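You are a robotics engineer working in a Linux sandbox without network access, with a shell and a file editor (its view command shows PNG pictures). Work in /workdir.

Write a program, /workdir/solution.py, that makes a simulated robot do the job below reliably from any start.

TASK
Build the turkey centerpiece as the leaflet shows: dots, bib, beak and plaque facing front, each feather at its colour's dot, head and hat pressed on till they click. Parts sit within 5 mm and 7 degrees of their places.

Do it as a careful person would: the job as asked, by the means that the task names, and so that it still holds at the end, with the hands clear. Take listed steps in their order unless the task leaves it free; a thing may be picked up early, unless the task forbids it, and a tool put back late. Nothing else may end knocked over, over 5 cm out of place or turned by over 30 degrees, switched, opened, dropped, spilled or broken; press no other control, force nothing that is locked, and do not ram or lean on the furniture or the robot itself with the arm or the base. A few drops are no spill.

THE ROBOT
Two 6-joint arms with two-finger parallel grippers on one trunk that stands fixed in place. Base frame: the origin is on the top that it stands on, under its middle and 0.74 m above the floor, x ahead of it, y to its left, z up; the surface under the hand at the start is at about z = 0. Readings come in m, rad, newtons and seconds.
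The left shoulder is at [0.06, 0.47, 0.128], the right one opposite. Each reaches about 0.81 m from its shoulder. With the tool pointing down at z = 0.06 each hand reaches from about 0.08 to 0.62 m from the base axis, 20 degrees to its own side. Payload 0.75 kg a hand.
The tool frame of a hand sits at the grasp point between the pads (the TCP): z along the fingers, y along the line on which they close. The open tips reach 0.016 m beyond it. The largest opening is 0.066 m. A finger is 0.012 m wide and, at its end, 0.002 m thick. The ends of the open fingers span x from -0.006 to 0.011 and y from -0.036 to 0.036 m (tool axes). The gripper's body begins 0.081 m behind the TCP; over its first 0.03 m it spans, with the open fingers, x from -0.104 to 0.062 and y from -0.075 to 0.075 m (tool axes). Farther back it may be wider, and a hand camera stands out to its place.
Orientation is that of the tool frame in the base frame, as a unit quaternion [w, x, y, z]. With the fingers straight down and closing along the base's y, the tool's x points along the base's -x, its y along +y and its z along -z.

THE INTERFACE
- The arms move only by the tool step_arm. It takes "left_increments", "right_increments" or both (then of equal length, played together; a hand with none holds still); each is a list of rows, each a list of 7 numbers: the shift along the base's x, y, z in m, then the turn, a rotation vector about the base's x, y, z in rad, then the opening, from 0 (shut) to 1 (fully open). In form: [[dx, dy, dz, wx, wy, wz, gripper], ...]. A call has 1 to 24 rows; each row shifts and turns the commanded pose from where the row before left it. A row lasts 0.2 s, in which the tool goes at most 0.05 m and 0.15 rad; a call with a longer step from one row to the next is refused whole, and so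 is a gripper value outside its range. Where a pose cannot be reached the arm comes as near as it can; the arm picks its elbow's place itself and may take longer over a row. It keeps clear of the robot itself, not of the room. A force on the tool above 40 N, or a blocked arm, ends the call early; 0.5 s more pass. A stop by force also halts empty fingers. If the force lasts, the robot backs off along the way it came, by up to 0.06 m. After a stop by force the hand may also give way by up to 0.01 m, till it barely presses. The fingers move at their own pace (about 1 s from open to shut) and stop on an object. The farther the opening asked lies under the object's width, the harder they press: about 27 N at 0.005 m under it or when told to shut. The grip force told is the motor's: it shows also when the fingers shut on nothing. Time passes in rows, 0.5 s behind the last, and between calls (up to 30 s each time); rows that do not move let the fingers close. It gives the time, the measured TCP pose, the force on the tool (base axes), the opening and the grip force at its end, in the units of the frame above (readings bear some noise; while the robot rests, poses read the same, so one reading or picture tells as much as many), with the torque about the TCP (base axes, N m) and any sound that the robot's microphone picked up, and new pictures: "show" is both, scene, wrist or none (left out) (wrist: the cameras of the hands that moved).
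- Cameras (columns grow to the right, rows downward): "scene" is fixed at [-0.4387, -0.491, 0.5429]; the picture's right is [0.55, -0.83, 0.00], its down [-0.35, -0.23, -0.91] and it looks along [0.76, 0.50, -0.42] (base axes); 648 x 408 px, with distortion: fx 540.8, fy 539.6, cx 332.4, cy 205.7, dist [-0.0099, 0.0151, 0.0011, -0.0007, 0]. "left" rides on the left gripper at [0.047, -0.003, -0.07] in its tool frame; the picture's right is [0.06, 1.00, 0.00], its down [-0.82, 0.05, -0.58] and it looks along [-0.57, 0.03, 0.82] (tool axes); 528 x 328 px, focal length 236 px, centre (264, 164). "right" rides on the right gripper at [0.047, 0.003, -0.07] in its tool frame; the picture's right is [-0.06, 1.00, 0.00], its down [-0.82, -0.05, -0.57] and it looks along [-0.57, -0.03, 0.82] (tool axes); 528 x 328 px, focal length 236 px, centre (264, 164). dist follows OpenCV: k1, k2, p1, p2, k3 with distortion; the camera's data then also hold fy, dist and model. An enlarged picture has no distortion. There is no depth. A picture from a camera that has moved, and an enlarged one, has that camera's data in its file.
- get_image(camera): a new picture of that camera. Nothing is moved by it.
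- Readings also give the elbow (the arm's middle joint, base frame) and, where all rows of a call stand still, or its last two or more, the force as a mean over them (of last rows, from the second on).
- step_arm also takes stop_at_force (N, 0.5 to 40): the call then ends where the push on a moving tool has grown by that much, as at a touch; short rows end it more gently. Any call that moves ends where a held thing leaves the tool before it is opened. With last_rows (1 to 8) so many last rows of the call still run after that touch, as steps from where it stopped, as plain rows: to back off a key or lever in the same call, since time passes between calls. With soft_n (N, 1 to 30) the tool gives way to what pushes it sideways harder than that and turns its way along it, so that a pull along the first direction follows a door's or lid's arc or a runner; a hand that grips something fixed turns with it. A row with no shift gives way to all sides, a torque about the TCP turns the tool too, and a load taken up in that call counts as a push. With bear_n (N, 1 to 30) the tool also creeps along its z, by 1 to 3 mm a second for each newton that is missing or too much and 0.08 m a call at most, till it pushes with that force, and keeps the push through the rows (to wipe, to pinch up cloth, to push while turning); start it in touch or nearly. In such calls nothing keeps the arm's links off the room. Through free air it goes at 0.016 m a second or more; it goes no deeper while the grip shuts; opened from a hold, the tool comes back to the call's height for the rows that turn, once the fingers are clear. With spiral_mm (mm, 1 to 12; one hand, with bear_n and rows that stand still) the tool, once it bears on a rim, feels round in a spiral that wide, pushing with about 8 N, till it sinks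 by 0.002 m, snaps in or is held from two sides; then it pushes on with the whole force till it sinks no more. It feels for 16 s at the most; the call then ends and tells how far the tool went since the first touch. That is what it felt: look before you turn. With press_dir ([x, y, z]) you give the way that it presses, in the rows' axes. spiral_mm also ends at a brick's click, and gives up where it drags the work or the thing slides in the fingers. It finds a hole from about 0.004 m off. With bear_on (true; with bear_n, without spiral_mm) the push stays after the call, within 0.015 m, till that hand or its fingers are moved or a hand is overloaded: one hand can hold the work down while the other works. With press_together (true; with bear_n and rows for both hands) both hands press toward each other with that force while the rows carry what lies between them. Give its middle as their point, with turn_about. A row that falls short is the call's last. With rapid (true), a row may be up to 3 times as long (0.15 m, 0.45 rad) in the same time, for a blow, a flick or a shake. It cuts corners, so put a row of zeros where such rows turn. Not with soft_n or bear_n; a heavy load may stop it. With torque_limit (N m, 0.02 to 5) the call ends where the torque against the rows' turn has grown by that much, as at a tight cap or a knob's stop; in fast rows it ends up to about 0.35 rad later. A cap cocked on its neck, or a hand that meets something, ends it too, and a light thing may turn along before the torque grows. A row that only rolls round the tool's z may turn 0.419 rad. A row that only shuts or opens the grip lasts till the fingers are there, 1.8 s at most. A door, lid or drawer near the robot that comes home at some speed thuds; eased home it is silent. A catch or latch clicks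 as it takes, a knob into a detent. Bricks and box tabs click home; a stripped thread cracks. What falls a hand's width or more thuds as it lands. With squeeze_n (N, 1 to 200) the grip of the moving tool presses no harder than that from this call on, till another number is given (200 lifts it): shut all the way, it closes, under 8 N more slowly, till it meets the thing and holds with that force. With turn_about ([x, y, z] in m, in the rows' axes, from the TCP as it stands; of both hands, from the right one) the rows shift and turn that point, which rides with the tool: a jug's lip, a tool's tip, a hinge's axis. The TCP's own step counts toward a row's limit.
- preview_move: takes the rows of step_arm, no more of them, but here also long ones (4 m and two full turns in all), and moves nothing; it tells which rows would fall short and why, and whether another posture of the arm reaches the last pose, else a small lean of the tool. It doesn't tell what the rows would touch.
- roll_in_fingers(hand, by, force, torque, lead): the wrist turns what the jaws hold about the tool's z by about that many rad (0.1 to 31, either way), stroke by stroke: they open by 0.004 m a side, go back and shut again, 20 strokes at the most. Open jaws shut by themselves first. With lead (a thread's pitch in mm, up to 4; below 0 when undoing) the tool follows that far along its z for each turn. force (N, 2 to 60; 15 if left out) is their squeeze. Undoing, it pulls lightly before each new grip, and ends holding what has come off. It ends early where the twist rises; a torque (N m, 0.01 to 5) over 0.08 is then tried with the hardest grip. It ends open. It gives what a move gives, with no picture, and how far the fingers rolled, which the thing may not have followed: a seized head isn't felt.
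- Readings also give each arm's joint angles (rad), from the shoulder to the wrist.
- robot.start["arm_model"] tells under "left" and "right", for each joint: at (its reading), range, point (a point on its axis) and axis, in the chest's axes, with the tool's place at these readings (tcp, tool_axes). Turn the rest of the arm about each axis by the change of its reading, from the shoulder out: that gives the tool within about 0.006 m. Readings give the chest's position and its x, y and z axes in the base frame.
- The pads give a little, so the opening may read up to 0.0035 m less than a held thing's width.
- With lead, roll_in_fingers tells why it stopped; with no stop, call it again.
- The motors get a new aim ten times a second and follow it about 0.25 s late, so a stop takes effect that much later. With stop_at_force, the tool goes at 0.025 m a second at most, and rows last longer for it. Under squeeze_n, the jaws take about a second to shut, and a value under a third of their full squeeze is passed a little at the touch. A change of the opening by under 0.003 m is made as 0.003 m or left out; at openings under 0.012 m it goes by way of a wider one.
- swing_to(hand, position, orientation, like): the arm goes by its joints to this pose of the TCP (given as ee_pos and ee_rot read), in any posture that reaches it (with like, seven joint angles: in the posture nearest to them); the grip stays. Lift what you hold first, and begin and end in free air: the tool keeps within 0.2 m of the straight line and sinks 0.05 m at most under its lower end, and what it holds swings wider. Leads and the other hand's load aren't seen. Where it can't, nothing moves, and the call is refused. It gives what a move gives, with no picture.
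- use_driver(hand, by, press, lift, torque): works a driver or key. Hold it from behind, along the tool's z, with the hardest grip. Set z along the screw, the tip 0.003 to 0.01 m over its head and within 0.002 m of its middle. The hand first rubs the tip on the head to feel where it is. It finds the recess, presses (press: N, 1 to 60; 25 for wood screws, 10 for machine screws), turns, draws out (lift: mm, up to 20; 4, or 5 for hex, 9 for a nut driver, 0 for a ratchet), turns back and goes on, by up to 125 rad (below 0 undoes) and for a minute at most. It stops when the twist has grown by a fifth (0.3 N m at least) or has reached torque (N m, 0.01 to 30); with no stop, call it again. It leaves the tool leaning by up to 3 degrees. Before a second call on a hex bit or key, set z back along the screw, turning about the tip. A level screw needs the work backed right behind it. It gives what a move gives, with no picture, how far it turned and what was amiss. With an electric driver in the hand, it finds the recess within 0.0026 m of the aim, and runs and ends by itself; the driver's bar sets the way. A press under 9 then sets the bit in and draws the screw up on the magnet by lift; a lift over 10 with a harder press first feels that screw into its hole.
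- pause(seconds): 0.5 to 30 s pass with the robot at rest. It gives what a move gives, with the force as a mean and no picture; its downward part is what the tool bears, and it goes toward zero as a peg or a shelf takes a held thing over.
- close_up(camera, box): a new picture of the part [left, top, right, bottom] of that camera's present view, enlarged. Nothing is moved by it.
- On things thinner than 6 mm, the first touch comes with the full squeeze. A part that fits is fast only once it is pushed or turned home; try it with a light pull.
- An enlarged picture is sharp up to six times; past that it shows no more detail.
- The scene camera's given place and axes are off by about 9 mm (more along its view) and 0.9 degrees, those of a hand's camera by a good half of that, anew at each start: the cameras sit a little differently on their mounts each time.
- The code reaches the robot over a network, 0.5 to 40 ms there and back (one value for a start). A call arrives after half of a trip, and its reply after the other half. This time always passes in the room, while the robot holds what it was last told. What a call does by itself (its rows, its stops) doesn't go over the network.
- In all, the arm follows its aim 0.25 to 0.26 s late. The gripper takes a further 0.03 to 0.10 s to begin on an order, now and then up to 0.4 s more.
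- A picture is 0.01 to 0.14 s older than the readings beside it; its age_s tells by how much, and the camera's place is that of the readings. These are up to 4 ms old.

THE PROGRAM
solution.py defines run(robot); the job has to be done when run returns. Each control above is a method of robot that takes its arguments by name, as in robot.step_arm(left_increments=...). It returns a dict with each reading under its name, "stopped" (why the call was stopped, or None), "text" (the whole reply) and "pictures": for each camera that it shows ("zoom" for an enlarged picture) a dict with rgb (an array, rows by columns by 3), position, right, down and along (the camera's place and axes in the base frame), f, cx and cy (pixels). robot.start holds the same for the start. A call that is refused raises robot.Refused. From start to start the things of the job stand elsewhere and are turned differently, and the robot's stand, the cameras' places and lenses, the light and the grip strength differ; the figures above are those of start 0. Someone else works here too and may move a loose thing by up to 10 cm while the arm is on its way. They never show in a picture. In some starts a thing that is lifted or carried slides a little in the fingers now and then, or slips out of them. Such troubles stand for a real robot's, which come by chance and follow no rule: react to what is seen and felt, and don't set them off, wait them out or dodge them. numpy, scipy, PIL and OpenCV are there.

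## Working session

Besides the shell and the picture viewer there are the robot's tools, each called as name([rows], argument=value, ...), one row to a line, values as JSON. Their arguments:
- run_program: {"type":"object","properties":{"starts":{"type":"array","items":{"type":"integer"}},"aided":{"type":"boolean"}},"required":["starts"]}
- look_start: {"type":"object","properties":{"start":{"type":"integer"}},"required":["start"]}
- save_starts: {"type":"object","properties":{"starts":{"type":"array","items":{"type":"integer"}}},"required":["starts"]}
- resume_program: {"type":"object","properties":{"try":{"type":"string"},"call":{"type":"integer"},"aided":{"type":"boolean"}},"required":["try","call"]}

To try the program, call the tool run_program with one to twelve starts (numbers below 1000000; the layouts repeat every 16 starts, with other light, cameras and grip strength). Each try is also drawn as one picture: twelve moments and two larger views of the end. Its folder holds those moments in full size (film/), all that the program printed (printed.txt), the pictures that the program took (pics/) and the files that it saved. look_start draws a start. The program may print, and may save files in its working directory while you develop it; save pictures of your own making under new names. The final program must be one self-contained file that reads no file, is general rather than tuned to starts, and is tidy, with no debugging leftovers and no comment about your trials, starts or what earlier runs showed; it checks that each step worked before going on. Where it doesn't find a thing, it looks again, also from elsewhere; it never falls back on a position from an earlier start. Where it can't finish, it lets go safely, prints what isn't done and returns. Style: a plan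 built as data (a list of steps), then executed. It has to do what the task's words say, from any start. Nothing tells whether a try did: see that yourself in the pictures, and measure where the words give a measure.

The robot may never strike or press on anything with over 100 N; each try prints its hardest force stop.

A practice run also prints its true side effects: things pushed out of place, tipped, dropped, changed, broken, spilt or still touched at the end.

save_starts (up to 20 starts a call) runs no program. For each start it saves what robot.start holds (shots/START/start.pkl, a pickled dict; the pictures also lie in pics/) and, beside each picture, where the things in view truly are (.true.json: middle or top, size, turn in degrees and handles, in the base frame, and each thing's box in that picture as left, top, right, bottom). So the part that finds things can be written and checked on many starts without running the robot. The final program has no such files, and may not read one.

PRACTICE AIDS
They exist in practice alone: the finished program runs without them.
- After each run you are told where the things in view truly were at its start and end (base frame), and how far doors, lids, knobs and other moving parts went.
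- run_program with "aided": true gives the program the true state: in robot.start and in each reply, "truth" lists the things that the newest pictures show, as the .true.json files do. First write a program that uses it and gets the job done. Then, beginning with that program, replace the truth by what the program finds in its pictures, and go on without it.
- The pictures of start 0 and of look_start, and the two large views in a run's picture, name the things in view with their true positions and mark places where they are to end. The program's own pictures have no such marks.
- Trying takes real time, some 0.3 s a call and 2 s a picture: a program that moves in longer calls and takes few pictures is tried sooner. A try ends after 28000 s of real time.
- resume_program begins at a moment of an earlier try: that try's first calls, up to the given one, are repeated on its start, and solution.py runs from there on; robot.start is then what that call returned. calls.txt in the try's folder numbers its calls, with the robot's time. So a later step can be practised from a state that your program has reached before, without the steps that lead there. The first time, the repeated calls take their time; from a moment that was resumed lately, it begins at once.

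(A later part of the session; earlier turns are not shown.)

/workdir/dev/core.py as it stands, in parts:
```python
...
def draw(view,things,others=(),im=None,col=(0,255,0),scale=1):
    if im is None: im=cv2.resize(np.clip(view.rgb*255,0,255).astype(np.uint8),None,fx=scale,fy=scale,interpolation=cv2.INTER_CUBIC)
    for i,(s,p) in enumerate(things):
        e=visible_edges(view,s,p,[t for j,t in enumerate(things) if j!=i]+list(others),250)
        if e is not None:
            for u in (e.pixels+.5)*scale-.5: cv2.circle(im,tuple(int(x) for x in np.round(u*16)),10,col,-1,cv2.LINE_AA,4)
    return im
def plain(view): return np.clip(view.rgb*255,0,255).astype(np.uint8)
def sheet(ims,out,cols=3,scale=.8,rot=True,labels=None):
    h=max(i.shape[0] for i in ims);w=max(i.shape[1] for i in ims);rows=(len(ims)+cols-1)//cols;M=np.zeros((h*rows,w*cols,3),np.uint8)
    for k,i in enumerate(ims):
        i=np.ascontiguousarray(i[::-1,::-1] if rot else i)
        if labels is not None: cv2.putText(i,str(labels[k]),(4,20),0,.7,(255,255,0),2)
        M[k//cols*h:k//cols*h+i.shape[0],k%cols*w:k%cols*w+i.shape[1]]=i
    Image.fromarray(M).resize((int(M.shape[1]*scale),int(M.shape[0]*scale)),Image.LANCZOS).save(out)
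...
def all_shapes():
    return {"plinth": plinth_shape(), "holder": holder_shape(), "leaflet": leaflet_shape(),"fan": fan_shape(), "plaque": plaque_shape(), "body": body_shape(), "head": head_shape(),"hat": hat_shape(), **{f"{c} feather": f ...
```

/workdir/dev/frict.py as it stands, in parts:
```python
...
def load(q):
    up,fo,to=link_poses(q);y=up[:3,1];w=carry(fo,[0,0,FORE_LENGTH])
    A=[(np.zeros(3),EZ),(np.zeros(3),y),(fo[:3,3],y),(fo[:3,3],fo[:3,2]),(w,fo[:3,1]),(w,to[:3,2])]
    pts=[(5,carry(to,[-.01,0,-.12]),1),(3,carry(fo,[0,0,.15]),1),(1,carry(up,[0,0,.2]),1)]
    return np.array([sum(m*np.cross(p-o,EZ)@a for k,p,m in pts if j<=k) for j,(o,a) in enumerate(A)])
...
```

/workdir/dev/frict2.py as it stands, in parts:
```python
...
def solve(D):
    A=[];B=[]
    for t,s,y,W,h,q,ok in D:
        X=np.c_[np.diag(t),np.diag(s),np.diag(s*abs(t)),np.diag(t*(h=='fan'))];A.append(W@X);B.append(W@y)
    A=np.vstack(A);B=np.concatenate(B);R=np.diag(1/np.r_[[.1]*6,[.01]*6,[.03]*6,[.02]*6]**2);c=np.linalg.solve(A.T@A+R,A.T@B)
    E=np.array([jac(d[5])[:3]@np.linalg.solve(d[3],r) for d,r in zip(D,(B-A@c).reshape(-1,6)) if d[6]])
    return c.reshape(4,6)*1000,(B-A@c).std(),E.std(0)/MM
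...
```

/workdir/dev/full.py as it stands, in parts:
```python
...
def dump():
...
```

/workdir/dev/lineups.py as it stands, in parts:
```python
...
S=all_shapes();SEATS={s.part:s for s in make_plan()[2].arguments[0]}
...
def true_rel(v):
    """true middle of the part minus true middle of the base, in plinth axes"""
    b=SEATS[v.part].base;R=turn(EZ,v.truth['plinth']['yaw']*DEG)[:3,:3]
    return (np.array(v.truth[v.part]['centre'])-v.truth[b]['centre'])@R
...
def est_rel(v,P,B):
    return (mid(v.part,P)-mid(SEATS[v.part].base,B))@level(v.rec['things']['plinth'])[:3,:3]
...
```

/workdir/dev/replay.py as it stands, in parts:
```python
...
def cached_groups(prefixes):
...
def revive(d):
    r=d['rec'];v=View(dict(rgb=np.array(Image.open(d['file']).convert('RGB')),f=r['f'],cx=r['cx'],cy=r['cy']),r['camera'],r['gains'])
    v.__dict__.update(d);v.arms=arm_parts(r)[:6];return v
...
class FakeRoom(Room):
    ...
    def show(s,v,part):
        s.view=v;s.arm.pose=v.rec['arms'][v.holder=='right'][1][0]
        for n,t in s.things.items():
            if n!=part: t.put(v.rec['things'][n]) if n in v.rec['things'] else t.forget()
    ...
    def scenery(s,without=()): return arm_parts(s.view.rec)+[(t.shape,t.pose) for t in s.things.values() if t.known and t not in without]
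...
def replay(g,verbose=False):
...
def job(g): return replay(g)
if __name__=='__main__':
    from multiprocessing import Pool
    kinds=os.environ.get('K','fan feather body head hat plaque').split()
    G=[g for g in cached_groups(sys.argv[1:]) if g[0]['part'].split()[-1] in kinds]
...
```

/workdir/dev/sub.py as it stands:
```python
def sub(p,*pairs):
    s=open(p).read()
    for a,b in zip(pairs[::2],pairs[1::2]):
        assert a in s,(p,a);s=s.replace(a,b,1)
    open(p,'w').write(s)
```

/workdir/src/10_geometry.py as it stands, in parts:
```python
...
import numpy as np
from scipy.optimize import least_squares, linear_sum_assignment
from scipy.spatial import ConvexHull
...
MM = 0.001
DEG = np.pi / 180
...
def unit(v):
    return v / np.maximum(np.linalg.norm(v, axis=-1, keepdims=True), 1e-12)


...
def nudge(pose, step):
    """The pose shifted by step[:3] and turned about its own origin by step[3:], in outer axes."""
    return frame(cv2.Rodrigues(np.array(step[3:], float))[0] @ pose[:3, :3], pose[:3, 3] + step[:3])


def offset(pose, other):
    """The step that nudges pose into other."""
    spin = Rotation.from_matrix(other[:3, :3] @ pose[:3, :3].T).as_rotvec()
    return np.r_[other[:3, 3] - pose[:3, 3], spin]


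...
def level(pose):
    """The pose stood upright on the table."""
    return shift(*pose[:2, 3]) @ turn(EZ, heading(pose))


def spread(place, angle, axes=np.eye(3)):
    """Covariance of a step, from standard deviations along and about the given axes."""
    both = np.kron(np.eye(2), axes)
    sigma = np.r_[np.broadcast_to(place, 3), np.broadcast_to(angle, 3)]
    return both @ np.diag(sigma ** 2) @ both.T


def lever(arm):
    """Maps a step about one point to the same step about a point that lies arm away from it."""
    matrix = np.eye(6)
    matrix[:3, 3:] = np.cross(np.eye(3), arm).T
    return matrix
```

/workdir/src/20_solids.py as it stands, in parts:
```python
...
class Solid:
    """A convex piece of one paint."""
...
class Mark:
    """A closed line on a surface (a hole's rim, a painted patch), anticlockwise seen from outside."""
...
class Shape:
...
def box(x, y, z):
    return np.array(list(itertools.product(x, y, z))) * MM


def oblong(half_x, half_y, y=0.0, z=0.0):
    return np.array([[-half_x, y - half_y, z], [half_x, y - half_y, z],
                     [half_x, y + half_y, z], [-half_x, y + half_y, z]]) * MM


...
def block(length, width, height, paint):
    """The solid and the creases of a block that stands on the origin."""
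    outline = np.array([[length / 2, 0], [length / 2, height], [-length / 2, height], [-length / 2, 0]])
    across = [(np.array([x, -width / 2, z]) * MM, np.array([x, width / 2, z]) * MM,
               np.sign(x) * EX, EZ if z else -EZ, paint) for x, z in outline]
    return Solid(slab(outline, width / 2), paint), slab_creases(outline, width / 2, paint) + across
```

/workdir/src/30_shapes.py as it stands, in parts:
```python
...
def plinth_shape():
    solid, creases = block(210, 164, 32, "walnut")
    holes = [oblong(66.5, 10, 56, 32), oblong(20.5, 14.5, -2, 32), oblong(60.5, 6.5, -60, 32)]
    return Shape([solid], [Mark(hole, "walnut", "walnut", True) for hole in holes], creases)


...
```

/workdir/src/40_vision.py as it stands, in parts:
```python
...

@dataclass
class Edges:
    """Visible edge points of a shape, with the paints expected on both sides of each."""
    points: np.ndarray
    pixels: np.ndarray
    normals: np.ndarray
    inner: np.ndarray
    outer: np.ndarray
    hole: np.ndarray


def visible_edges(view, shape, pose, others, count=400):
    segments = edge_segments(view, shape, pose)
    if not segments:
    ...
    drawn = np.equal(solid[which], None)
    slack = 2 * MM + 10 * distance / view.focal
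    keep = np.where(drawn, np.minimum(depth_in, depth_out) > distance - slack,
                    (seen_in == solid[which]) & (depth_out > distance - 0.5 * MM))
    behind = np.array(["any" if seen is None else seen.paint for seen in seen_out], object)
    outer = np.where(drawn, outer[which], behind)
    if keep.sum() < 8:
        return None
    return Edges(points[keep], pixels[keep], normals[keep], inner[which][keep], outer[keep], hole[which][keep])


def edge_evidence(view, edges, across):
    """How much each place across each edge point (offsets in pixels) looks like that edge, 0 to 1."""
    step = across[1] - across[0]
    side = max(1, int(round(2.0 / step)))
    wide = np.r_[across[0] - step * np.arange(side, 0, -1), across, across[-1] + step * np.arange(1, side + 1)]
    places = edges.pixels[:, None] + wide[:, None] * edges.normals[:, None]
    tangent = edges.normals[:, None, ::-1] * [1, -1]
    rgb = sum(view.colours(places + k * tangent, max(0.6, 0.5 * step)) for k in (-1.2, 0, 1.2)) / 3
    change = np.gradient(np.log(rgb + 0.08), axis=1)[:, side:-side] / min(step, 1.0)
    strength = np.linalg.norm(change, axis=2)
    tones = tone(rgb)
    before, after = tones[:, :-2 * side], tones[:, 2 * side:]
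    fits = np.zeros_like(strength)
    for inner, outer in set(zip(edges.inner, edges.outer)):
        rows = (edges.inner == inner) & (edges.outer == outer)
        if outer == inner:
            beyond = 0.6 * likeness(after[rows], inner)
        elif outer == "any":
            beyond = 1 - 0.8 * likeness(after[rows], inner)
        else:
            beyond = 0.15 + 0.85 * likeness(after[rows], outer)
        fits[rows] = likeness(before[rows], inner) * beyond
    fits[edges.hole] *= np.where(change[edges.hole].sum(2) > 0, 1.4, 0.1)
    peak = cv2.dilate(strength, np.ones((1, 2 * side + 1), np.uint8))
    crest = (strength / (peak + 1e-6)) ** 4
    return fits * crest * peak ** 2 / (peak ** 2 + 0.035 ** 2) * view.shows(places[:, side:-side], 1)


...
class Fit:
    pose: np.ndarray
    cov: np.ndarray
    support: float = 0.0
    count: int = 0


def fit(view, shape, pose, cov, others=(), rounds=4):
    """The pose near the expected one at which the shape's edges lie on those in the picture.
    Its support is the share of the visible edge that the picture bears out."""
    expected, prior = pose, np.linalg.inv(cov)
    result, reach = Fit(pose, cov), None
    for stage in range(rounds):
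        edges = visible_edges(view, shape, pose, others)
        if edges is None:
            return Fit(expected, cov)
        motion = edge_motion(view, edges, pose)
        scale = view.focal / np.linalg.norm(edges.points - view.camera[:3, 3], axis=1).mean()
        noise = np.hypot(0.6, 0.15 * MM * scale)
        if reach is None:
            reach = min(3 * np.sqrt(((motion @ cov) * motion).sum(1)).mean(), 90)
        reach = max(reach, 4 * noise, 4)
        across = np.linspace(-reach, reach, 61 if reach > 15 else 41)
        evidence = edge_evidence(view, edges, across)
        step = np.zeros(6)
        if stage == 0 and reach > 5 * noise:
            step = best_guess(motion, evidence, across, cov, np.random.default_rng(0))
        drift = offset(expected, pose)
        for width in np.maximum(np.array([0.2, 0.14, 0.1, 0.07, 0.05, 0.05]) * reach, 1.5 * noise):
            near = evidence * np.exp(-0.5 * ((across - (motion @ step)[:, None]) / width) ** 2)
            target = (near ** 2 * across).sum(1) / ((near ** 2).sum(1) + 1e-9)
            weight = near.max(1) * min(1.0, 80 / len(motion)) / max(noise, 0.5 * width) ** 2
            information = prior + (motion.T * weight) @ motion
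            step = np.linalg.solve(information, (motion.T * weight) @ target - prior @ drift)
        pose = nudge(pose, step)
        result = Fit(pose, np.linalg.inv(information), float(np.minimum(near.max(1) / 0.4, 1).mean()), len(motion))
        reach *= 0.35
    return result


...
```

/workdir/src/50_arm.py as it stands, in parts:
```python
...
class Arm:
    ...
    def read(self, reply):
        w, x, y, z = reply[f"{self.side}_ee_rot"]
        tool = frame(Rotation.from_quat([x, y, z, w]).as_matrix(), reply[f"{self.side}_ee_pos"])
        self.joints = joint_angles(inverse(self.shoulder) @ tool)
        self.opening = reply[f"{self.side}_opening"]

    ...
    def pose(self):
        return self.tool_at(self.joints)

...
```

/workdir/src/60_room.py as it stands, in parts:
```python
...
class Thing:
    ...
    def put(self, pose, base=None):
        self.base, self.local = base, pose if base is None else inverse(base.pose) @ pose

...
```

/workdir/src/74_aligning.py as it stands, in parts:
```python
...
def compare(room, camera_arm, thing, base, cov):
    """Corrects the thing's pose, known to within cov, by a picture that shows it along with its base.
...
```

View /workdir/pics/a.png

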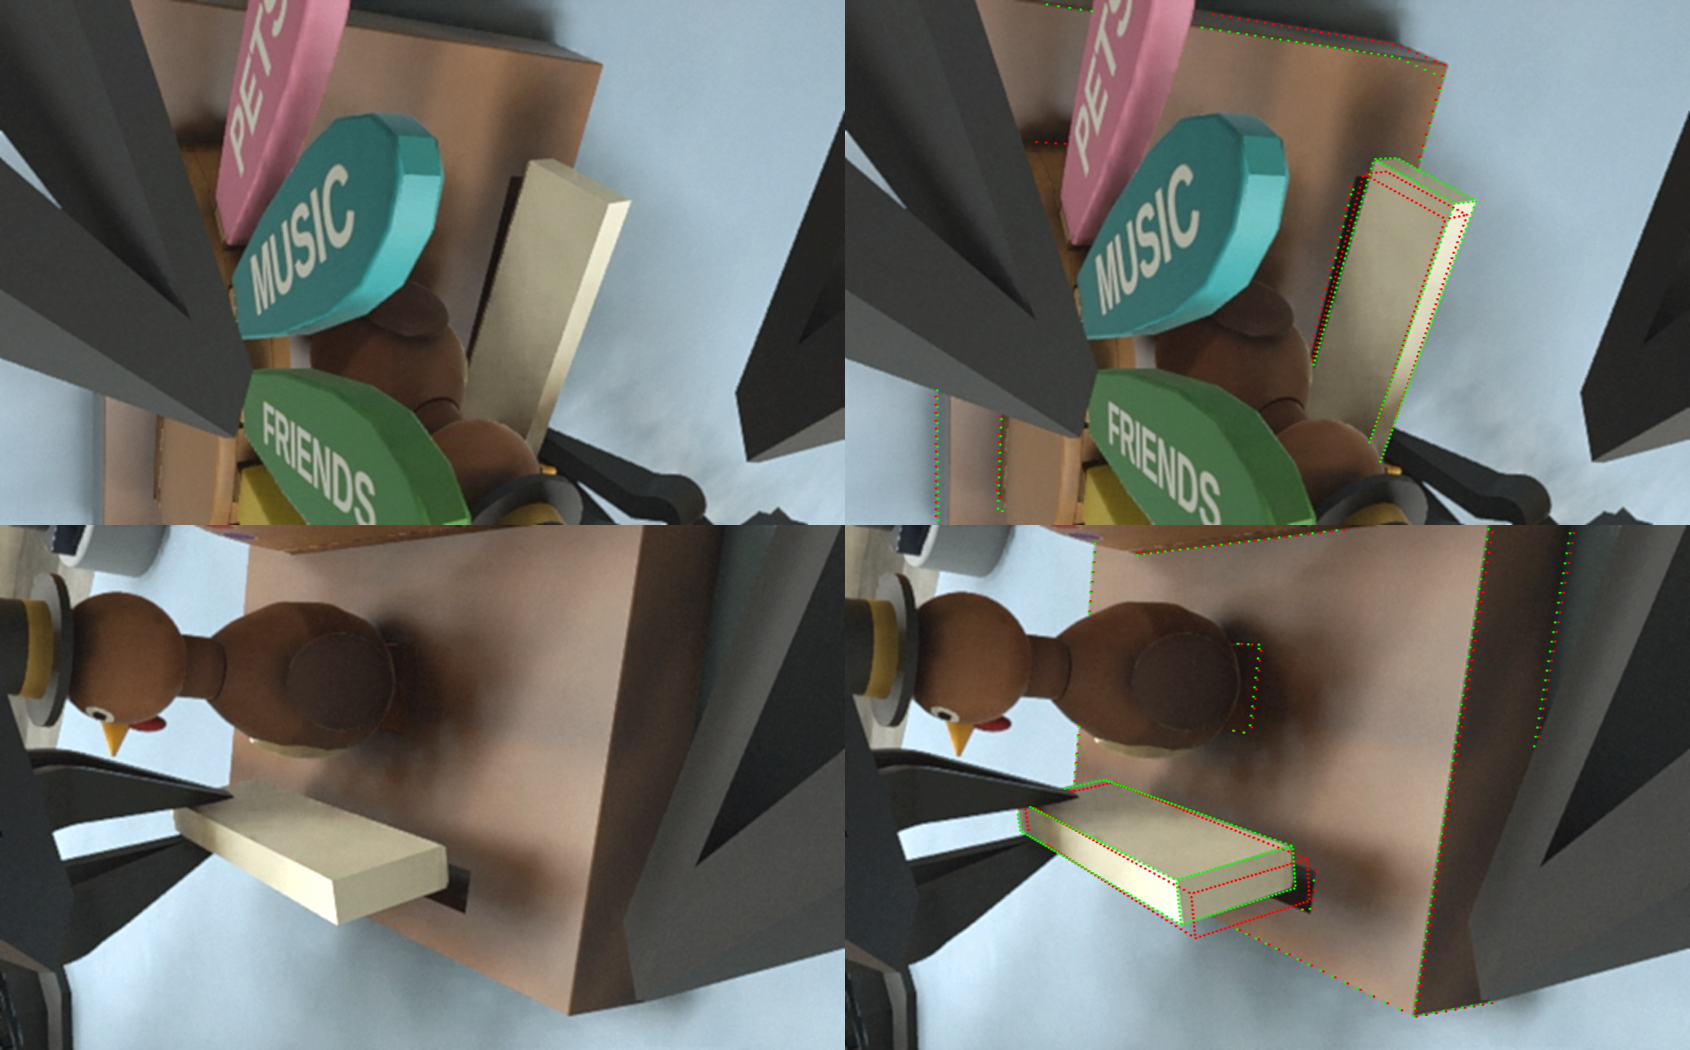

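```bash
cd /workdir && cp -r src /tmp/src_before && cat > /tmp/ed.py <<'EOF'
exec(open('/workdir/dev/sub.py').read())
sub('src/40_vision.py',
'''    hole: np.ndarray


def visible_edges''','''    hole: np.ndarray
    share: float


def visible_edges''',
'''    return Edges(points[keep], pixels[keep], normals[keep], inner[which][keep], outer[keep], hole[which][keep])''',
'''    return Edges(points[keep], pixels[keep], normals[keep], inner[which][keep], outer[keep], hole[which][keep],
                 keep.sum() / len(along))''',
'''    count: int = 0
''','''    count: int = 0
    share: float = 0.0
''',
'''float(np.minimum(near.max(1) / 0.4, 1).mean()), len(motion))''','''float(np.minimum(near.max(1) / 0.4, 1).mean()), len(motion), edges.share)''')
EOF
python3 /tmp/ed.py && cat > dev/perview.py <<'EOF'
# perview.py PREFIXES: error of each single view, fitted from the same broad prior
exec(open('/workdir/dev/replay.py').read().split("def job")[0])
if os.environ.get('X'): exec(os.environ['X']);S.update(all_shapes())
def single(g):
    g=[revive(d) for d in g];v=g[0];room=FakeRoom();room.show(v,v.part);part,base=room.things[v.part],room.things[SEATS[v.part].base]
    part.put(v.rec['things'][v.part],room.arm);local=part.local;out=[]
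    R=level(v.rec['things']['plinth'])[:3,:3]
    for v in g:
        part.local=local;room.show(v,v.part);room.log=[];compare(room,None,part,base,spread(2.5*MM,3*DEG))
        A=[f for n,f in room.log if n==base.name][-1];F=[f for n,f in room.log if n==part.name]
        if not F: continue
        F=max(F,key=lambda f:f.support)
        e=(est_rel(v,F.pose,A.pose)-true_rel(v))/MM;look=-unit(part.middle-v.camera[:3,3])@R
        La=lever(part.middle-A.pose[:3,3]);Lf=lever(part.middle-F.pose[:3,3]);C=R.T@(La@A.cov@La.T+Lf@F.cov@Lf.T)[:3,:3]@R/MM**2
        out.append(dict(run=v.run,call=v.rec['call'],kind=part.kind,own=v.holder==v.rec['side'],e=e,look=look,C=C,a=(A.support,A.count,A.share),f=(F.support,F.count,F.share),dist=np.linalg.norm(part.middle-v.camera[:3,3])))
    return out
if __name__=='__main__':
    from multiprocessing import Pool
    kinds=os.environ.get('K','fan feather body head hat plaque').split()
    G=[g for g in cached_groups(sys.argv[1:]) if g[0]['part'].split()[-1] in kinds]
    with Pool(2) as p: D=sum(p.map(single,G),[])
    pickle.dump(D,open('/tmp/perview.pkl','wb'))
    for k in kinds:
        L=[d for d in D if d['kind']==k]
        if not L: continue
        W=[np.linalg.inv(d['C']+np.eye(3)*.2) for d in L];m=np.linalg.solve(sum(W),sum(w@d['e'] for w,d in zip(W,L)))
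        for own in (False,True):
            l=[d for d in L if d['own']==own]
            if not l: continue
            dep=np.array([(d['e']-m)@d['look'] for d in l]);lat=np.array([np.linalg.norm(d['e']-m-x*d['look']) for d,x in zip(l,dep)])
            print(k,'own' if own else 'post',len(l),'bias',m.round(1),'depth %.1f+-%.1f lateral med %.2f rms %.2f'%(dep.mean(),dep.std(),np.median(lat),np.sqrt((lat**2).mean())),'sup %.2f %.2f'%(np.mean([d['a'][0] for d in l]),np.mean([d['f'][0] for d in l])))
            for d,x in zip(l,lat):
                if x>float(os.environ.get('T',2)): print('     ',d['run'],d['call'],(d['e']-m).round(1),'sd',np.sqrt(np.diag(d['C'])).round(1),'base %.2f %d %.2f'%d['a'],'part %.2f %d %.2f'%d['f'])
EOF
python3 dev/perview.py 021 022
```

```text
fan post 24 bias [-0.  -0.   0.5] depth -0.3+-1.3 lateral med 0.84 rms 0.96 sup 0.73 0.76
fan own 12 bias [-0.  -0.   0.5] depth -0.5+-0.5 lateral med 0.77 rms 0.74 sup 0.88 0.66
feather post 136 bias [-0.2 -0.4  0.3] depth 1.5+-2.7 lateral med 0.73 rms 0.95 sup 0.62 0.88
      021_start3 380 [-4.5  3.5 -5.4] sd [1.3 1.5 1.4] base 0.63 161 0.40 part 0.89 304 0.76
      021_start4 277 [ 0.4  2.1 -0.7] sd [0.7 0.5 0.6] base 0.86 177 0.44 part 0.71 324 0.81
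      022_start13 413 [ 3.3 -0.4 -3.5] sd [1.7 1.3 1.5] base 0.65 107 0.27 part 0.76 292 0.73
      022_start2 242 [ 0.2  2.5 -0.3] sd [1.1 1.1 0.8] base 0.82 191 0.48 part 0.96 307 0.77
      022_start2 368 [ 1.   1.1 -1.6] sd [1.3 1.2 1.1] base 0.80 117 0.29 part 0.99 286 0.71
feather own 68 bias [-0.2 -0.4  0.3] depth 2.0+-2.1 lateral med 1.12 rms 1.54 sup 0.73 0.67
      021_start3 381 [ 2.  -0.2  3. ] sd [1.4 1.1 2.5] base 0.73 32 0.08 part 0.46 323 0.81
      021_start3 442 [0.6 1.8 3.7] sd [1.2 0.7 1.1] base 0.59 132 0.33 part 0.65 303 0.80
      021_start4 340 [ 2.4 -0.5  1.6] sd [1.7 0.8 1.7] base 0.93 51 0.13 part 0.70 351 0.88
      021_start5 284 [1.4 2.2 1. ] sd [0.9 0.7 1.4] base 0.71 155 0.39 part 0.55 291 0.76
      021_start5 316 [5.5 1.1 1. ] sd [0.9 0.8 1.7] base 0.68 77 0.19 part 0.55 327 0.82
      021_start5 351 [-1.4  0.4 -3.1] sd [2.2 1.  3.3] base 0.71 14 0.04 part 0.54 299 0.75
      022_start0 392 [-4.9 -0.8  9. ] sd [1.9 1.  2.6] base 0.85 16 0.04 part 0.66 302 0.76
      022_start13 317 [-0.4 -2.  -0.7] sd [0.7 0.6 1.6] base 0.86 140 0.35 part 0.62 253 0.63
      022_start6 337 [ 0.6 -0.4  2.5] sd [1.6 0.7 1.4] base 0.92 59 0.15 part 0.55 321 0.80
body post 28 bias [ 0.1 -0.   0.6] depth -2.8+-2.2 lateral med 0.67 rms 0.77 sup 0.86 0.81
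body own 14 bias [ 0.1 -0.   0.6] depth -0.4+-0.7 lateral med 0.55 rms 0.67 sup 0.94 0.76
head post 25 bias [0.5 0.4 0.6] depth 1.6+-2.0 lateral med 0.86 rms 1.94 sup 0.77 0.79
      022_start6 513 [-2.1 10.   0.6] sd [0.8 1.3 1.3] base 0.60 54 0.14 part 0.36 239 0.60
head own 8 bias [0.5 0.4 0.6] depth 0.0+-0.5 lateral med 0.91 rms 1.16 sup 0.84 0.79
      021_start4 504 [-1.1 -2.  -0.1] sd [1.6 1.7 1.4] base 0.71 32 0.08 part 0.77 325 0.81
hat post 14 bias [ 0.4  0.1 -0.3] depth -0.4+-0.8 lateral med 0.66 rms 0.65 sup 0.87 0.79
hat own 4 bias [ 0.4  0.1 -0.3] depth -0.8+-0.3 lateral med 0.56 rms 0.62 sup 0.94 0.75
plaque post 26 bias [ 1.7 -0.1  1.4] depth -0.8+-3.3 lateral med 0.82 rms 2.16 sup 0.71 0.87
      021_start3 706 [-2.4  0.4  1. ] sd [0.6 0.5 1.2] base 0.75 158 0.38 part 0.82 353 0.88
      022_start1 697 [ 3.6 -1.5 -2.9] sd [0.7 1.1 1.4] base 0.65 87 0.22 part 0.86 312 0.78
      022_start1 715 [ 3.5  0.5 -2. ] sd [0.7 1.3 1.5] base 0.86 63 0.16 part 0.94 287 0.72
      022_start1 755 [ 2.4 -1.6 -2.7] sd [0.6 0.9 1.2] base 0.71 98 0.23 part 0.94 283 0.71
      022_start1 773 [ 2.4 -1.9 -2.8] sd [0.7 1.  1.4] base 0.63 103 0.25 part 0.91 286 0.71
      022_start1 787 [ 3.5 -1.7 -3.1] sd [0.6 0.9 1.3] base 0.70 95 0.22 part 0.95 284 0.71
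      022_start13 596 [-1.7  2.3  3.9] sd [0.6 1.1 1.4] base 0.51 142 0.31 part 0.84 297 0.74
plaque own 13 bias [ 1.7 -0.1  1.4] depth 1.7+-1.3 lateral med 2.67 rms 3.13 sup 0.78 0.83
      021_start5 582 [-3.2 -0.   1.5] sd [0.7 0.9 0.9] base 0.77 93 0.11 part 0.75 161 0.40
      021_start5 599 [ 4.7 -0.4  0.9] sd [0.9 0.6 1.9] base 0.80 139 0.16 part 0.89 95 0.21
      022_start1 760 [-3.5 -1.   1.1] sd [0.8 0.6 1.8] base 0.81 101 0.20 part 0.84 214 0.54
      022_start1 774 [ 4.  -3.2  4.9] sd [1.2 0.7 1.8] base 0.78 89 0.19 part 0.79 198 0.49
      022_start1 791 [ 1.7 -0.8  2.6] sd [0.8 0.9 2.1] base 0.70 91 0.22 part 0.90 220 0.55
      022_start13 600 [ 4.  -1.3  2.7] sd [0.7 0.7 0.7] base 0.70 81 0.17 part 0.80 264 0.66
      022_start13 617 [-4.1 -1.6  1.6] sd [1.2 0.9 0.6] base 0.77 79 0.17 part 0.76 280 0.70
      022_start2 586 [-2.5 -0.   2.9] sd [1.3 0.7 2.1] base 0.75 91 0.17 part 0.90 182 0.46
```

```bash
cd /workdir && cat > /tmp/ed.py <<'EOF'
exec(open('/workdir/dev/sub.py').read())
sub('src/40_vision.py',
'''        drift = offset(expected, pose)
''','''        drift = np.r_[offset(expected, pose), 0]
        motion, step = np.c_[motion, edges.outline * np.hypot(SWELL[0], SWELL[1] * MM * scale)], np.r_[step, 0]
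''',
'''    expected, prior = pose, np.linalg.inv(cov)
''','''    expected, prior = pose, block_diag(np.linalg.inv(cov), 1)
''',
'''        pose = nudge(pose, step)
        result = Fit(pose, np.linalg.inv(information), ''','''        pose = nudge(pose, step[:6])
        result = Fit(pose, np.linalg.inv(information)[:6, :6], ''',
'''    hole: np.ndarray
    share''','''    hole: np.ndarray
    outline: np.ndarray
    share''',
'''                 keep.sum() / len(along))''','''                 ~drawn[keep], keep.sum() / len(along))''',
'''@dataclass
class Fit:''','''SWELL = 0.3, 0.25


@dataclass
class Fit:''')
sub('src/10_geometry.py','from scipy.optimize','from scipy.linalg import block_diag\nfrom scipy.optimize')
EOF
python3 /tmp/ed.py && T=9 python3 dev/perview.py 021 022
```

```text
fan post 24 bias [-0.1 -0.   0.4] depth -0.8+-1.3 lateral med 0.81 rms 0.97 sup 0.74 0.77
fan own 12 bias [-0.1 -0.   0.4] depth -0.5+-0.4 lateral med 0.78 rms 0.76 sup 0.88 0.66
feather post 136 bias [-0.1 -0.3  0.1] depth 2.7+-2.9 lateral med 0.68 rms 0.95 sup 0.62 0.87
feather own 68 bias [-0.1 -0.3  0.1] depth 2.3+-1.7 lateral med 0.75 rms 1.37 sup 0.73 0.67
body post 28 bias [0.2 0.  0.9] depth -2.5+-1.9 lateral med 0.51 rms 0.61 sup 0.86 0.81
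body own 14 bias [0.2 0.  0.9] depth -0.4+-0.7 lateral med 0.59 rms 0.66 sup 0.94 0.76
head post 25 bias [0.3 0.4 0.2] depth 2.0+-2.1 lateral med 0.91 rms 1.90 sup 0.77 0.80
head own 8 bias [0.3 0.4 0.2] depth 0.1+-0.6 lateral med 0.85 rms 1.08 sup 0.83 0.79
hat post 14 bias [0.3 0.2 0.3] depth 1.7+-1.2 lateral med 0.57 rms 0.56 sup 0.87 0.80
hat own 4 bias [0.3 0.2 0.3] depth 1.5+-0.8 lateral med 0.49 rms 0.62 sup 0.94 0.77
plaque post 26 bias [ 1.3 -0.1  1. ] depth -1.5+-3.1 lateral med 0.81 rms 2.13 sup 0.71 0.88
plaque own 13 bias [ 1.3 -0.1  1. ] depth 1.7+-1.5 lateral med 2.25 rms 3.03 sup 0.78 0.85
```

```bash
cd /workdir && cp /tmp/src_before/10_geometry.py src/ && cp /tmp/src_before/40_vision.py src/ && cat > /tmp/ed.py <<'EOF'
exec(open('/workdir/dev/sub.py').read())
sub('src/40_vision.py',
'''    hole: np.ndarray


def visible_edges''','''    hole: np.ndarray
    share: float


def visible_edges''',
'''    return Edges(points[keep], pixels[keep], normals[keep], inner[which][keep], outer[keep], hole[which][keep])''',
'''    return Edges(points[keep], pixels[keep], normals[keep], inner[which][keep], outer[keep], hole[which][keep],
                 keep.sum() / len(along))''',
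'''    count: int = 0
''','''    count: int = 0
    share: float = 0.0
''',
'''float(np.minimum(near.max(1) / 0.4, 1).mean()), len(motion))''','''float(np.minimum(near.max(1) / 0.4, 1).mean()), len(motion), edges.share)''',
'''        elif outer == "any":
''','''        elif outer == "either":
            beyond = 0.8
        elif outer == "any":
''')
sub('src/30_shapes.py','''    solid, creases = block(210, 164, 32, "walnut")
    holes = [oblong(66.5, 10, 56, 32), oblong(20.5, 14.5, -2, 32), oblong(60.5, 6.5, -60, 32)]
    return Shape([solid], [Mark(hole, "walnut", "walnut", True) for hole in holes], creases)
''','''    """Only the rims of its top are gone by, as its foot is lost in its own shadow."""
    holes = [oblong(66.5, 10, 56, 32), oblong(20.5, 14.5, -2, 32), oblong(60.5, 6.5, -60, 32)]
    marks = [Mark(oblong(105, 82, 0, 32), "walnut", "either")] + [Mark(hole, "walnut", "walnut", True) for hole in holes]
    return Shape([Solid(box((-105, 105), (-82, 82), (0, 32)), "walnut", outlined=False)], marks)
''')
EOF
python3 /tmp/ed.py && K="fan body plaque" python3 dev/perview.py 021 022
```

```text
fan post 24 bias [-0.1 -0.3  0.4] depth -0.8+-1.0 lateral med 0.76 rms 0.84 sup 0.82 0.77
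fan own 12 bias [-0.1 -0.3  0.4] depth -0.6+-0.5 lateral med 0.66 rms 0.74 sup 0.88 0.66
body post 28 bias [0.  0.  0.5] depth -3.4+-1.5 lateral med 0.59 rms 0.66 sup 0.89 0.81
body own 14 bias [0.  0.  0.5] depth -0.3+-0.7 lateral med 0.54 rms 0.70 sup 0.94 0.76
plaque post 26 bias [ 1.  -0.2  1.4] depth -0.6+-3.3 lateral med 0.76 rms 0.86 sup 0.80 0.86
plaque own 13 bias [ 1.  -0.2  1.4] depth 0.9+-1.1 lateral med 1.36 rms 2.71 sup 0.78 0.83
      021_start5 599 [ 5.5 -0.3  0.9] sd [0.9 0.7 1.9] base 0.80 139 0.16 part 0.89 96 0.22
      022_start1 716 [ 2.6 -0.2  1.1] sd [1.1 0.8 1.9] base 0.81 167 0.20 part 0.81 146 0.36
      022_start1 791 [ 3.7 -0.   2.3] sd [0.9 0.8 2.1] base 0.71 92 0.22 part 0.88 220 0.55
      022_start13 600 [ 4.3 -0.6  1.2] sd [0.7 0.8 1. ] base 0.70 85 0.17 part 0.80 264 0.66
      022_start13 617 [ 2.9 -1.2  0.9] sd [0.8 0.9 0.9] base 0.76 79 0.17 part 0.86 261 0.65
```

```bash
cd /workdir && cat > dev/reshow.py <<'EOF'
# reshow.py RUN:call ...: single views refitted with the present code (prior red, fit green)
exec(open('/workdir/dev/replay.py').read().split("def job")[0])
ims=[];lab=[]
for a in sys.argv[1:]:
    run,c=a.split(':');g=next(g for g in cached_groups([run[:3]]) if g[0]['run']==run and any(d['rec']['call']==int(c) for d in g))
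    g=[revive(d) for d in g];v=g[0];room=FakeRoom();room.show(v,v.part);part,base=room.things[v.part],room.things[SEATS[v.part].base]
    part.put(v.rec['things'][v.part],room.arm);v=next(v for v in g if v.rec['call']==int(c));room.show(v,v.part);prior={part.name:part.pose,base.name:base.pose}
    compare(room,None,part,base,spread(2.5*MM,3*DEG));im=plain(v);im=np.clip(im*(160/max(np.percentile(im,80),60)),0,255).astype(np.uint8);im=cv2.resize(im,None,fx=1.5,fy=1.5,interpolation=cv2.INTER_CUBIC)
    for n,f in dict(room.log).items():
        oth=room.scenery([room.things[n]]);im=draw(v,[(S[n],prior[n])],oth,im,(255,0,0),1.5);im=draw(v,[(S[n],f.pose)],oth,im,scale=1.5)
        e=offset(prior[n],f.pose);R=prior[n][:3,:3];print(a,n,'%.2f'%f.support,(e[:3]@R/MM).round(1),(e[3:]@R/DEG).round(1))
    ims.append(im);lab.append(a)
sheet(ims,'/workdir/pics/a.png',cols=2,scale=1,labels=lab)
EOF
python3 dev/reshow.py 021_start5:599 022_start13:600 022_start1:791 022_start13:617
```

```text
021_start5:599 plinth 0.80 [-2.5 -3.2  1.6] [-0.2  0.6 -0.2]
021_start5:599 plaque 0.89 [0.4 0.7 1.9] [-1.  -2.3 -0.2]
022_start13:600 plinth 0.70 [-0.   3.3  0.5] [-0.1 -0.3  0. ]
022_start13:600 plaque 0.80 [-0.8  0.4  0.4] [ 0.7 -1.9 -0.3]
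022_start1:791 plinth 0.71 [ 1.7 -0.5  0.7] [-0.1 -0.2 -0.3]
022_start1:791 plaque 0.88 [-2.7 -0.6  0.8] [ 2.2  0.2 -0.6]
022_start13:617 plinth 0.76 [-1.6 -0.5  0.5] [ 0.  -0.4 -0.2]
022_start13:617 plaque 0.86 [ 5.5  1.3 -0.8] [-1.4 -0.9  0.1]
```

View /workdir/pics/a.png

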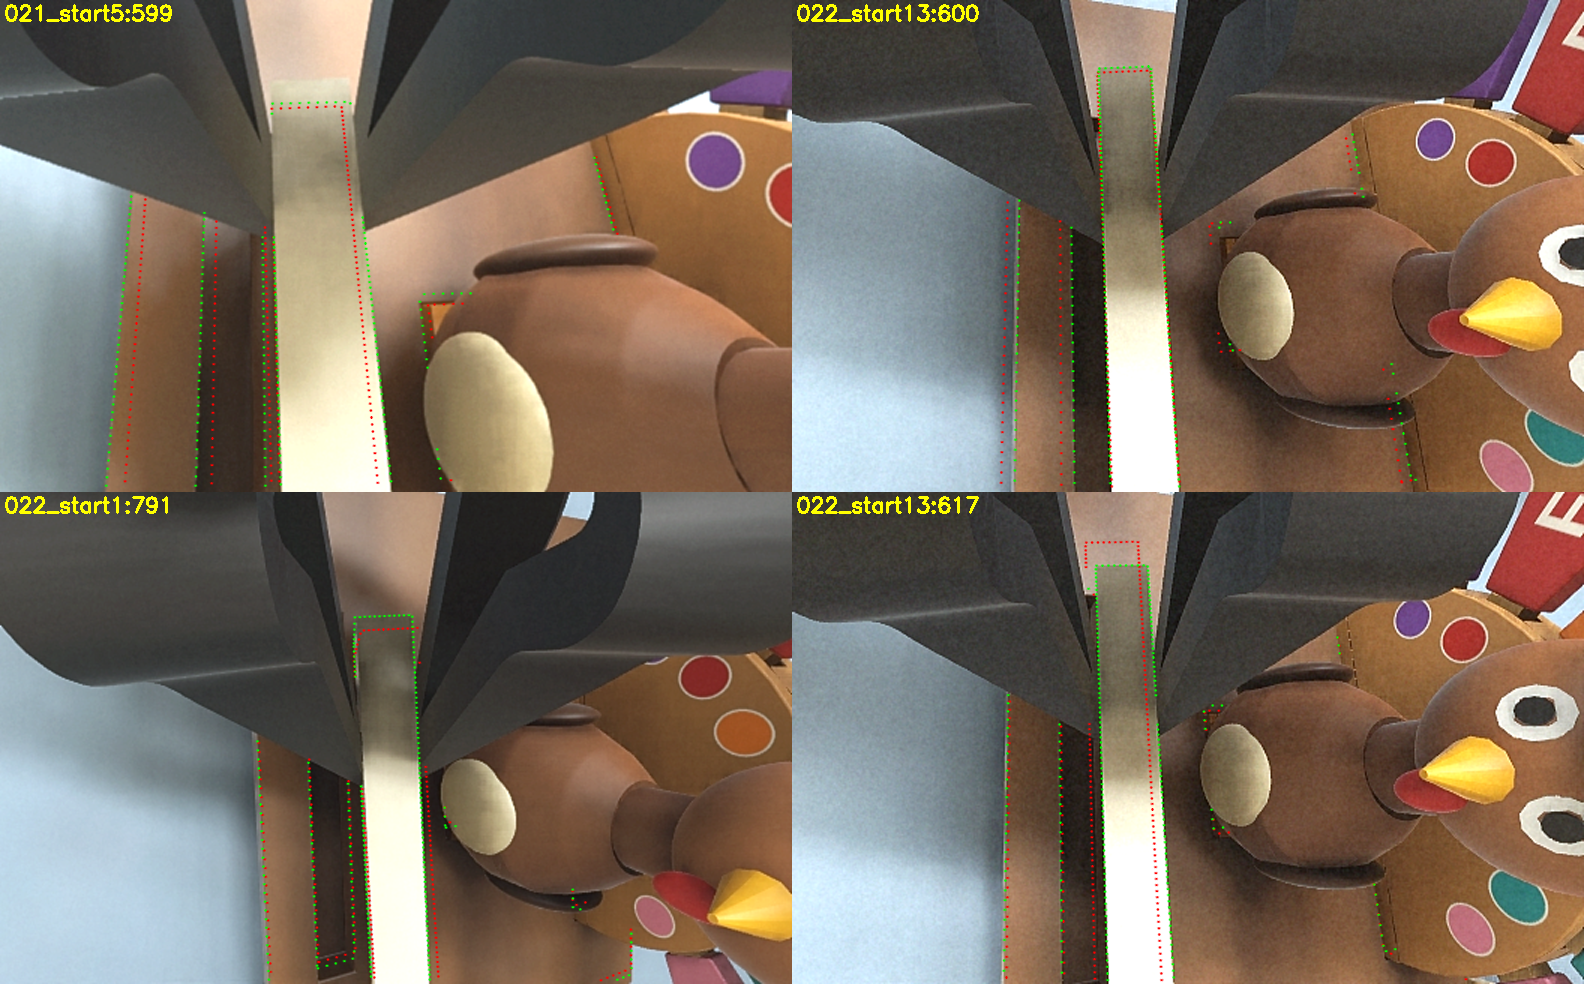

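```bash
cd /workdir && cat > /tmp/h.py <<'EOF'
exec(open('/workdir/dev/core.py').read())
for run in sorted(glob.glob('runs/019*')+glob.glob('runs/02[12]*')):
    try: log=pickle.load(open(run+'/log.pkl','rb'))[0];M=pickle.load(open(run+'/moves.pkl','rb'));V=pickle.load(open(run+'/views.pkl','rb'))
    except Exception as e: continue
    H=[m for m in M if m['held']=='head']
    if not H: continue
    c0=H[0]['call'];side=H[0]['side'];out=[]
    for i in range(c0-9,c0+22):
        n,a,r=log[i];t=[t for t in r.get('truth') or [] if t['name']=='turkey head']
        if side+'_ee_rot' in r: last=r
        if t:
            w,x,y,z=last[side+'_ee_rot'];R=Rotation.from_quat([x,y,z,w]).as_matrix()
            az=np.degrees(np.arctan2(R[1,1],R[0,1]));o='%d:%.0f/t%d/%.1f'%(i+1-c0,(az-t[0]['yaw']+90)%180-90,t[0]['tilt'],last[side+'_opening']*1000)
            out.append(o)
    print(run[5:],side[0],' '.join(out[:7]))
EOF
python3 /tmp/h.py
```

```text
019_start0 r -8:-6/t0/54.1 -7:-65/t0/54.1 -6:5/t0/54.1 -5:5/t0/54.1 -4:7/t0/54.1 -3:7/t0/54.1 -2:7/t0/54.1
019_start14 r -8:-19/t0/54.1 -7:-26/t0/54.1 -6:-26/t0/54.1 -5:-26/t0/54.1 -4:-26/t0/54.1 -3:-25/t0/54.1 -2:-26/t0/54.1
019_start5 r -8:-16/t0/54.0 -7:-16/t0/54.0 -6:-17/t0/54.0 -5:-17/t0/54.0 -4:-17/t0/54.0 -3:-17/t0/54.0 -2:-17/t0/54.0
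019_start7 r -8:-10/t0/53.9 -7:-13/t0/53.9 -6:-13/t0/53.9 -5:-13/t0/53.9 -4:-13/t0/53.9 -3:-13/t0/53.9 -2:-13/t0/53.9
019_start8 r -8:-83/t0/34.7 -7:-83/t0/53.9 -6:-32/t0/53.9 -5:-32/t0/53.9 -4:-31/t0/53.9 -3:-31/t0/53.9 -2:-31/t0/53.9
021_start0 r -8:-9/t0/53.7 -7:-9/t0/53.7 -6:-8/t0/53.7 -5:-8/t0/53.7 -4:-8/t0/53.7 -3:-8/t0/53.7 -2:-8/t0/53.7
021_start3 r -8:-27/t0/54.0 -7:-29/t0/54.0 -6:-29/t0/54.0 -5:-29/t0/54.0 -4:-29/t0/54.0 -3:-30/t0/54.0 -2:-29/t0/54.0
021_start4 r -8:64/t0/53.8 -7:-26/t0/53.8 -6:-26/t0/53.8 -5:-25/t0/53.8 -4:-25/t0/53.8 -3:-26/t0/53.8 -2:-25/t0/53.8
021_start5 r -8:-88/t0/53.6 -7:-14/t0/53.6 -6:-16/t0/53.6 -5:-16/t0/53.6 -4:-17/t0/53.6 -3:-17/t0/53.6 -2:-17/t0/53.6
022_start0 r -8:-24/t0/53.7 -7:-24/t0/53.7 -6:-24/t0/53.7 -5:-24/t0/53.7 -4:-24/t0/53.7 -3:-24/t0/53.7 -2:-23/t0/53.7
022_start1 r -8:-18/t0/53.8 -7:-18/t0/53.8 -6:-19/t0/53.8 -5:-19/t0/53.8 -4:-18/t0/53.8 -3:-18/t0/53.8 -2:-19/t0/53.8
022_start13 r -8:-83/t0/53.8 -7:42/t0/53.8 -6:16/t0/53.8 -5:16/t0/53.8 -4:16/t0/53.8 -3:16/t0/53.8 -2:16/t0/53.8
022_start2 r -8:75/t0/53.8 -7:-60/t0/53.8 -6:17/t0/53.8 -5:17/t0/53.8 -4:18/t0/53.8 -3:18/t0/53.8 -2:18/t0/53.8
022_start6 r -8:36/t0/53.9 -7:-0/t0/53.9 -6:-0/t0/53.9 -5:-0/t0/53.9 -4:-0/t0/53.9 -3:-0/t0/53.9 -2:-0/t0/53.9
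```

```bash
cd /workdir && sed -i "s/print(run\[5:\],side\[0\],' '.join(out\[:7\]))/print(run[5:],side[0],' '.join([o for o in out if int(o.split(':')[0])>=-2][:9]))/" /tmp/h.py && python3 /tmp/h.py
```

```text
019_start0 r -2:7/t0/54.1 -1:7/t0/36.7 0:7/t1/36.7 1:14/t27/36.4 2:12/t0/36.4 3:12/t0/36.4 4:12/t1/36.4 5:12/t1/36.4 6:12/t1/36.4
019_start14 r -2:-26/t0/54.1 -1:-26/t0/36.6 0:-26/t0/36.6 1:-22/t41/36.6 2:-31/t30/36.6 3:-28/t0/36.6 4:-28/t0/36.6 5:-28/t0/36.6 6:-28/t0/36.6
019_start5 r -2:-17/t0/54.0 -1:-17/t0/35.5 0:-17/t0/35.5 1:-16/t64/35.5 2:-15/t5/35.5 3:-15/t1/35.5 4:-15/t1/35.5 5:-15/t1/35.5 6:-15/t1/35.5
019_start7 r -2:-13/t0/53.9 -1:-13/t0/35.7 0:-13/t0/35.6 1:-13/t8/35.6 2:-12/t1/35.6 3:-13/t1/35.6 4:-13/t1/35.6 5:-13/t1/35.6 6:-13/t1/35.6
019_start8 r -2:-31/t0/53.9 -1:-31/t0/36.7 0:-31/t0/36.7 1:-23/t16/36.0 2:-20/t3/35.7 3:-20/t3/35.7 4:-20/t3/35.7 5:-20/t3/35.7 6:-20/t3/35.7
021_start0 r -2:-8/t0/53.7 -1:-9/t1/35.7 0:-9/t0/35.7 1:-7/t29/35.7 2:-10/t1/35.7 3:-10/t0/35.7 4:-10/t0/35.7 5:-10/t0/35.7 6:-10/t0/35.7
021_start3 r -2:-29/t0/54.0 -1:-29/t0/36.6 0:-29/t0/36.6 1:-16/t49/35.5 2:-16/t4/35.5 3:-15/t4/35.5 4:-15/t4/35.5 5:-16/t4/35.5 6:-16/t4/35.5
021_start4 r -2:-25/t0/53.8 -1:-25/t0/36.6 0:-25/t0/36.6 1:-28/t36/36.6 2:-25/t22/36.6 3:-26/t0/36.6 4:-26/t1/36.6 5:-26/t1/36.6 6:-26/t1/36.6
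021_start5 r -2:-17/t0/53.6 -1:-17/t0/35.5 0:-17/t0/35.5 1:-9/t56/35.5 2:-15/t0/35.5 3:-16/t0/35.5 4:-15/t0/35.5 5:-15/t0/35.5 6:-15/t0/35.5
022_start0 r -2:-23/t0/53.7 -1:-23/t0/36.7 0:-24/t0/36.7 1:-12/t30/35.7 2:-11/t10/35.7 3:-12/t1/35.7 4:-12/t0/35.7 5:-12/t0/35.7 6:-12/t0/35.7
022_start1 r -2:-19/t0/53.8 -1:-20/t0/35.6 0:-19/t0/35.6 1:-17/t46/35.6 2:-18/t34/35.6 3:-16/t1/35.6 4:-16/t0/35.6 5:-16/t0/35.6 6:-16/t0/35.6
022_start13 r -2:16/t0/53.8 -1:16/t0/35.6 0:16/t0/35.6 1:13/t45/35.6 2:16/t0/35.6 3:16/t0/35.6 4:16/t0/35.6 5:16/t0/35.6 6:16/t0/35.6
022_start2 r -2:18/t0/53.8 -1:19/t0/35.6 0:18/t0/35.6 1:16/t5/35.6 2:16/t1/35.6 3:16/t0/35.6 4:16/t0/35.6 5:16/t0/35.6 6:16/t0/35.6
022_start6 r -2:-0/t0/53.9 -1:-1/t0/36.6 0:-1/t0/36.6 1:-0/t12/36.6 2:-0/t0/36.6 3:-0/t0/36.6 4:-0/t0/36.6 5:-0/t0/36.6 6:-0/t0/36.6
```

```bash
cd /workdir && cat > /tmp/h.py <<'EOF'
exec(open('/workdir/dev/core.py').read())
kind,name=sys.argv[1],{'head':'turkey head','body':'turkey body','hat':'pilgrim hat'}[sys.argv[1]]
for run in sorted(glob.glob('runs/019*')+glob.glob('runs/02[12]*')):
    try: log=pickle.load(open(run+'/log.pkl','rb'))[0];M=pickle.load(open(run+'/moves.pkl','rb'))
    except Exception as e: continue
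    starts=[];prev={}
    for m in M:
        if m['held']==kind and prev.get(m['side'],(None,))[0]!=kind: starts.append([m['call'],m['call'],m['side']])
        if m['held']==kind: next(s for s in starts[::-1] if s[2]==m['side'])[1]=m['call']
        prev[m['side']]=(m['held'],)
    for c0,c1,side in starts[(kind=='head'):]:
        out=[]
        for i in list(range(c0-3,c0+3))+([c1-1,c1,c1+2] if kind=='head' else []):
            n,a,r=log[i];t=[t for t in r.get('truth') or [] if t['name']==name]
            if side+'_ee_rot' in r: last=r
            if t:
                w,x,y,z=last[side+'_ee_rot'];R=Rotation.from_quat([x,y,z,w]).as_matrix()
                az=np.degrees(np.arctan2(R[1,1],R[0,1]));out.append('%.0f/y%d/t%d/%.1f'%((az-t[0]['yaw']+90)%180-90,t[0]['yaw'],t[0]['tilt'],last[side+'_opening']*1000))
        print(run[5:],side[0],' '.join(out[k] for k in ((0,1,2,-3,-2,-1) if kind=='head' else (0,1,-1)) if k<len(out)))
EOF
python3 /tmp/h.py head; echo; python3 /tmp/h.py body;echo; python3 /tmp/h.py hat
```

```text
019_start0 r 5/y-89/t0/35.0 5/y-89/t1/18.0 0/y35/t9/18.0
019_start14 l 4/y55/t0/35.5 4/y55/t0/17.7 4/y30/t11/17.7
019_start5 l 75/y137/t0/34.8 75/y137/t1/17.8 75/y34/t11/17.4
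019_start7 r -11/y-143/t0/35.0 -12/y-142/t0/17.8 -10/y32/t10/17.9
019_start8 r -48/y-4/t0/35.0 -48/y-4/t1/17.8 -46/y30/t5/17.8
021_start0 r 5/y-89/t0/35.0 5/y-89/t0/17.7 4/y32/t11/17.7
021_start3 l 72/y53/t0/34.8 72/y53/t0/17.7 73/y26/t11/17.7
021_start3 l 27/y49/t0/34.8 27/y49/t0/17.8 26/y27/t11/17.8
021_start4 r 4/y121/t0/35.0 4/y121/t0/17.8 2/y34/t11/17.8
021_start5 r -32/y137/t0/35.2 -32/y137/t0/17.8 -30/y34/t12/17.8
022_start0 r 5/y-89/t0/35.0 5/y-89/t0/17.7 2/y34/t11/17.7
022_start1 r 12/y-152/t0/35.0 13/y-153/t0/17.5 11/y32/t12/17.8
022_start13 r -14/y-168/t0/35.1 -14/y-168/t0/17.7 -14/y18/t11/17.7
022_start2 r 32/y156/t0/35.0 32/y156/t0/17.8 32/y26/t13/17.8
022_start6 r -15/y23/t0/35.0 -15/y23/t0/17.7 -15/y20/t11/17.7

019_start0 r 66/y169/t0/41.1 67/y168/t0/24.5 65/y-60/t0/24.5
019_start0 l -15/y-61/t0/20.7 -15/y-61/t0/20.7 19/y-61/t0/24.8
019_start14 r -86/y-84/t0/41.7 -86/y-84/t0/24.7 89/y-88/t5/24.0
019_start14 l 12/y-88/t1/20.7 12/y-88/t1/20.7 48/y-88/t1/25.3
019_start5 r -32/y27/t0/41.4 -31/y26/t0/24.4 -30/y154/t1/24.4
019_start7 r -43/y-98/t0/41.6 -43/y-98/t0/24.9 -44/y171/t1/24.9
019_start7 l -59/y163/t1/20.6 -59/y163/t1/20.6 -22/y163/t1/24.4
019_start8 r 44/y-115/t0/41.6 44/y-115/t0/24.5 42/y90/t0/24.5
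019_start8 l 30/y74/t2/20.6 30/y74/t2/20.6 16/y74/t2/24.5
021_start3 r 87/y-119/t0/40.9 87/y-119/t0/24.8 84/y46/t2/24.4
021_start4 r 79/y175/t0/41.6 78/y176/t0/24.3 79/y108/t0/24.3
021_start5 r -63/y27/t0/41.4 -63/y27/t0/24.4 -61/y-116/t0/24.4
022_start0 r 62/y169/t0/41.8 63/y168/t0/24.5 62/y122/t1/24.5
022_start1 r -52/y-29/t0/41.6 -53/y-28/t0/24.8 -50/y16/t1/24.8
022_start13 r -22/y31/t0/41.1 -22/y31/t0/24.2 -21/y-93/t1/24.2
022_start2 r -38/y84/t0/41.7 -38/y84/t0/24.8 -41/y-70/t1/24.8Traceback (most recent call last):
  File "/tmp/h.py", line 17, in <module>
    w,x,y,z=last[side+'_ee_rot'];R=Rotation.from_quat([x,y,z,w]).as_matrix()
            ^^^^
NameError: name 'last' is not defined. Did you mean: 'list'?
```

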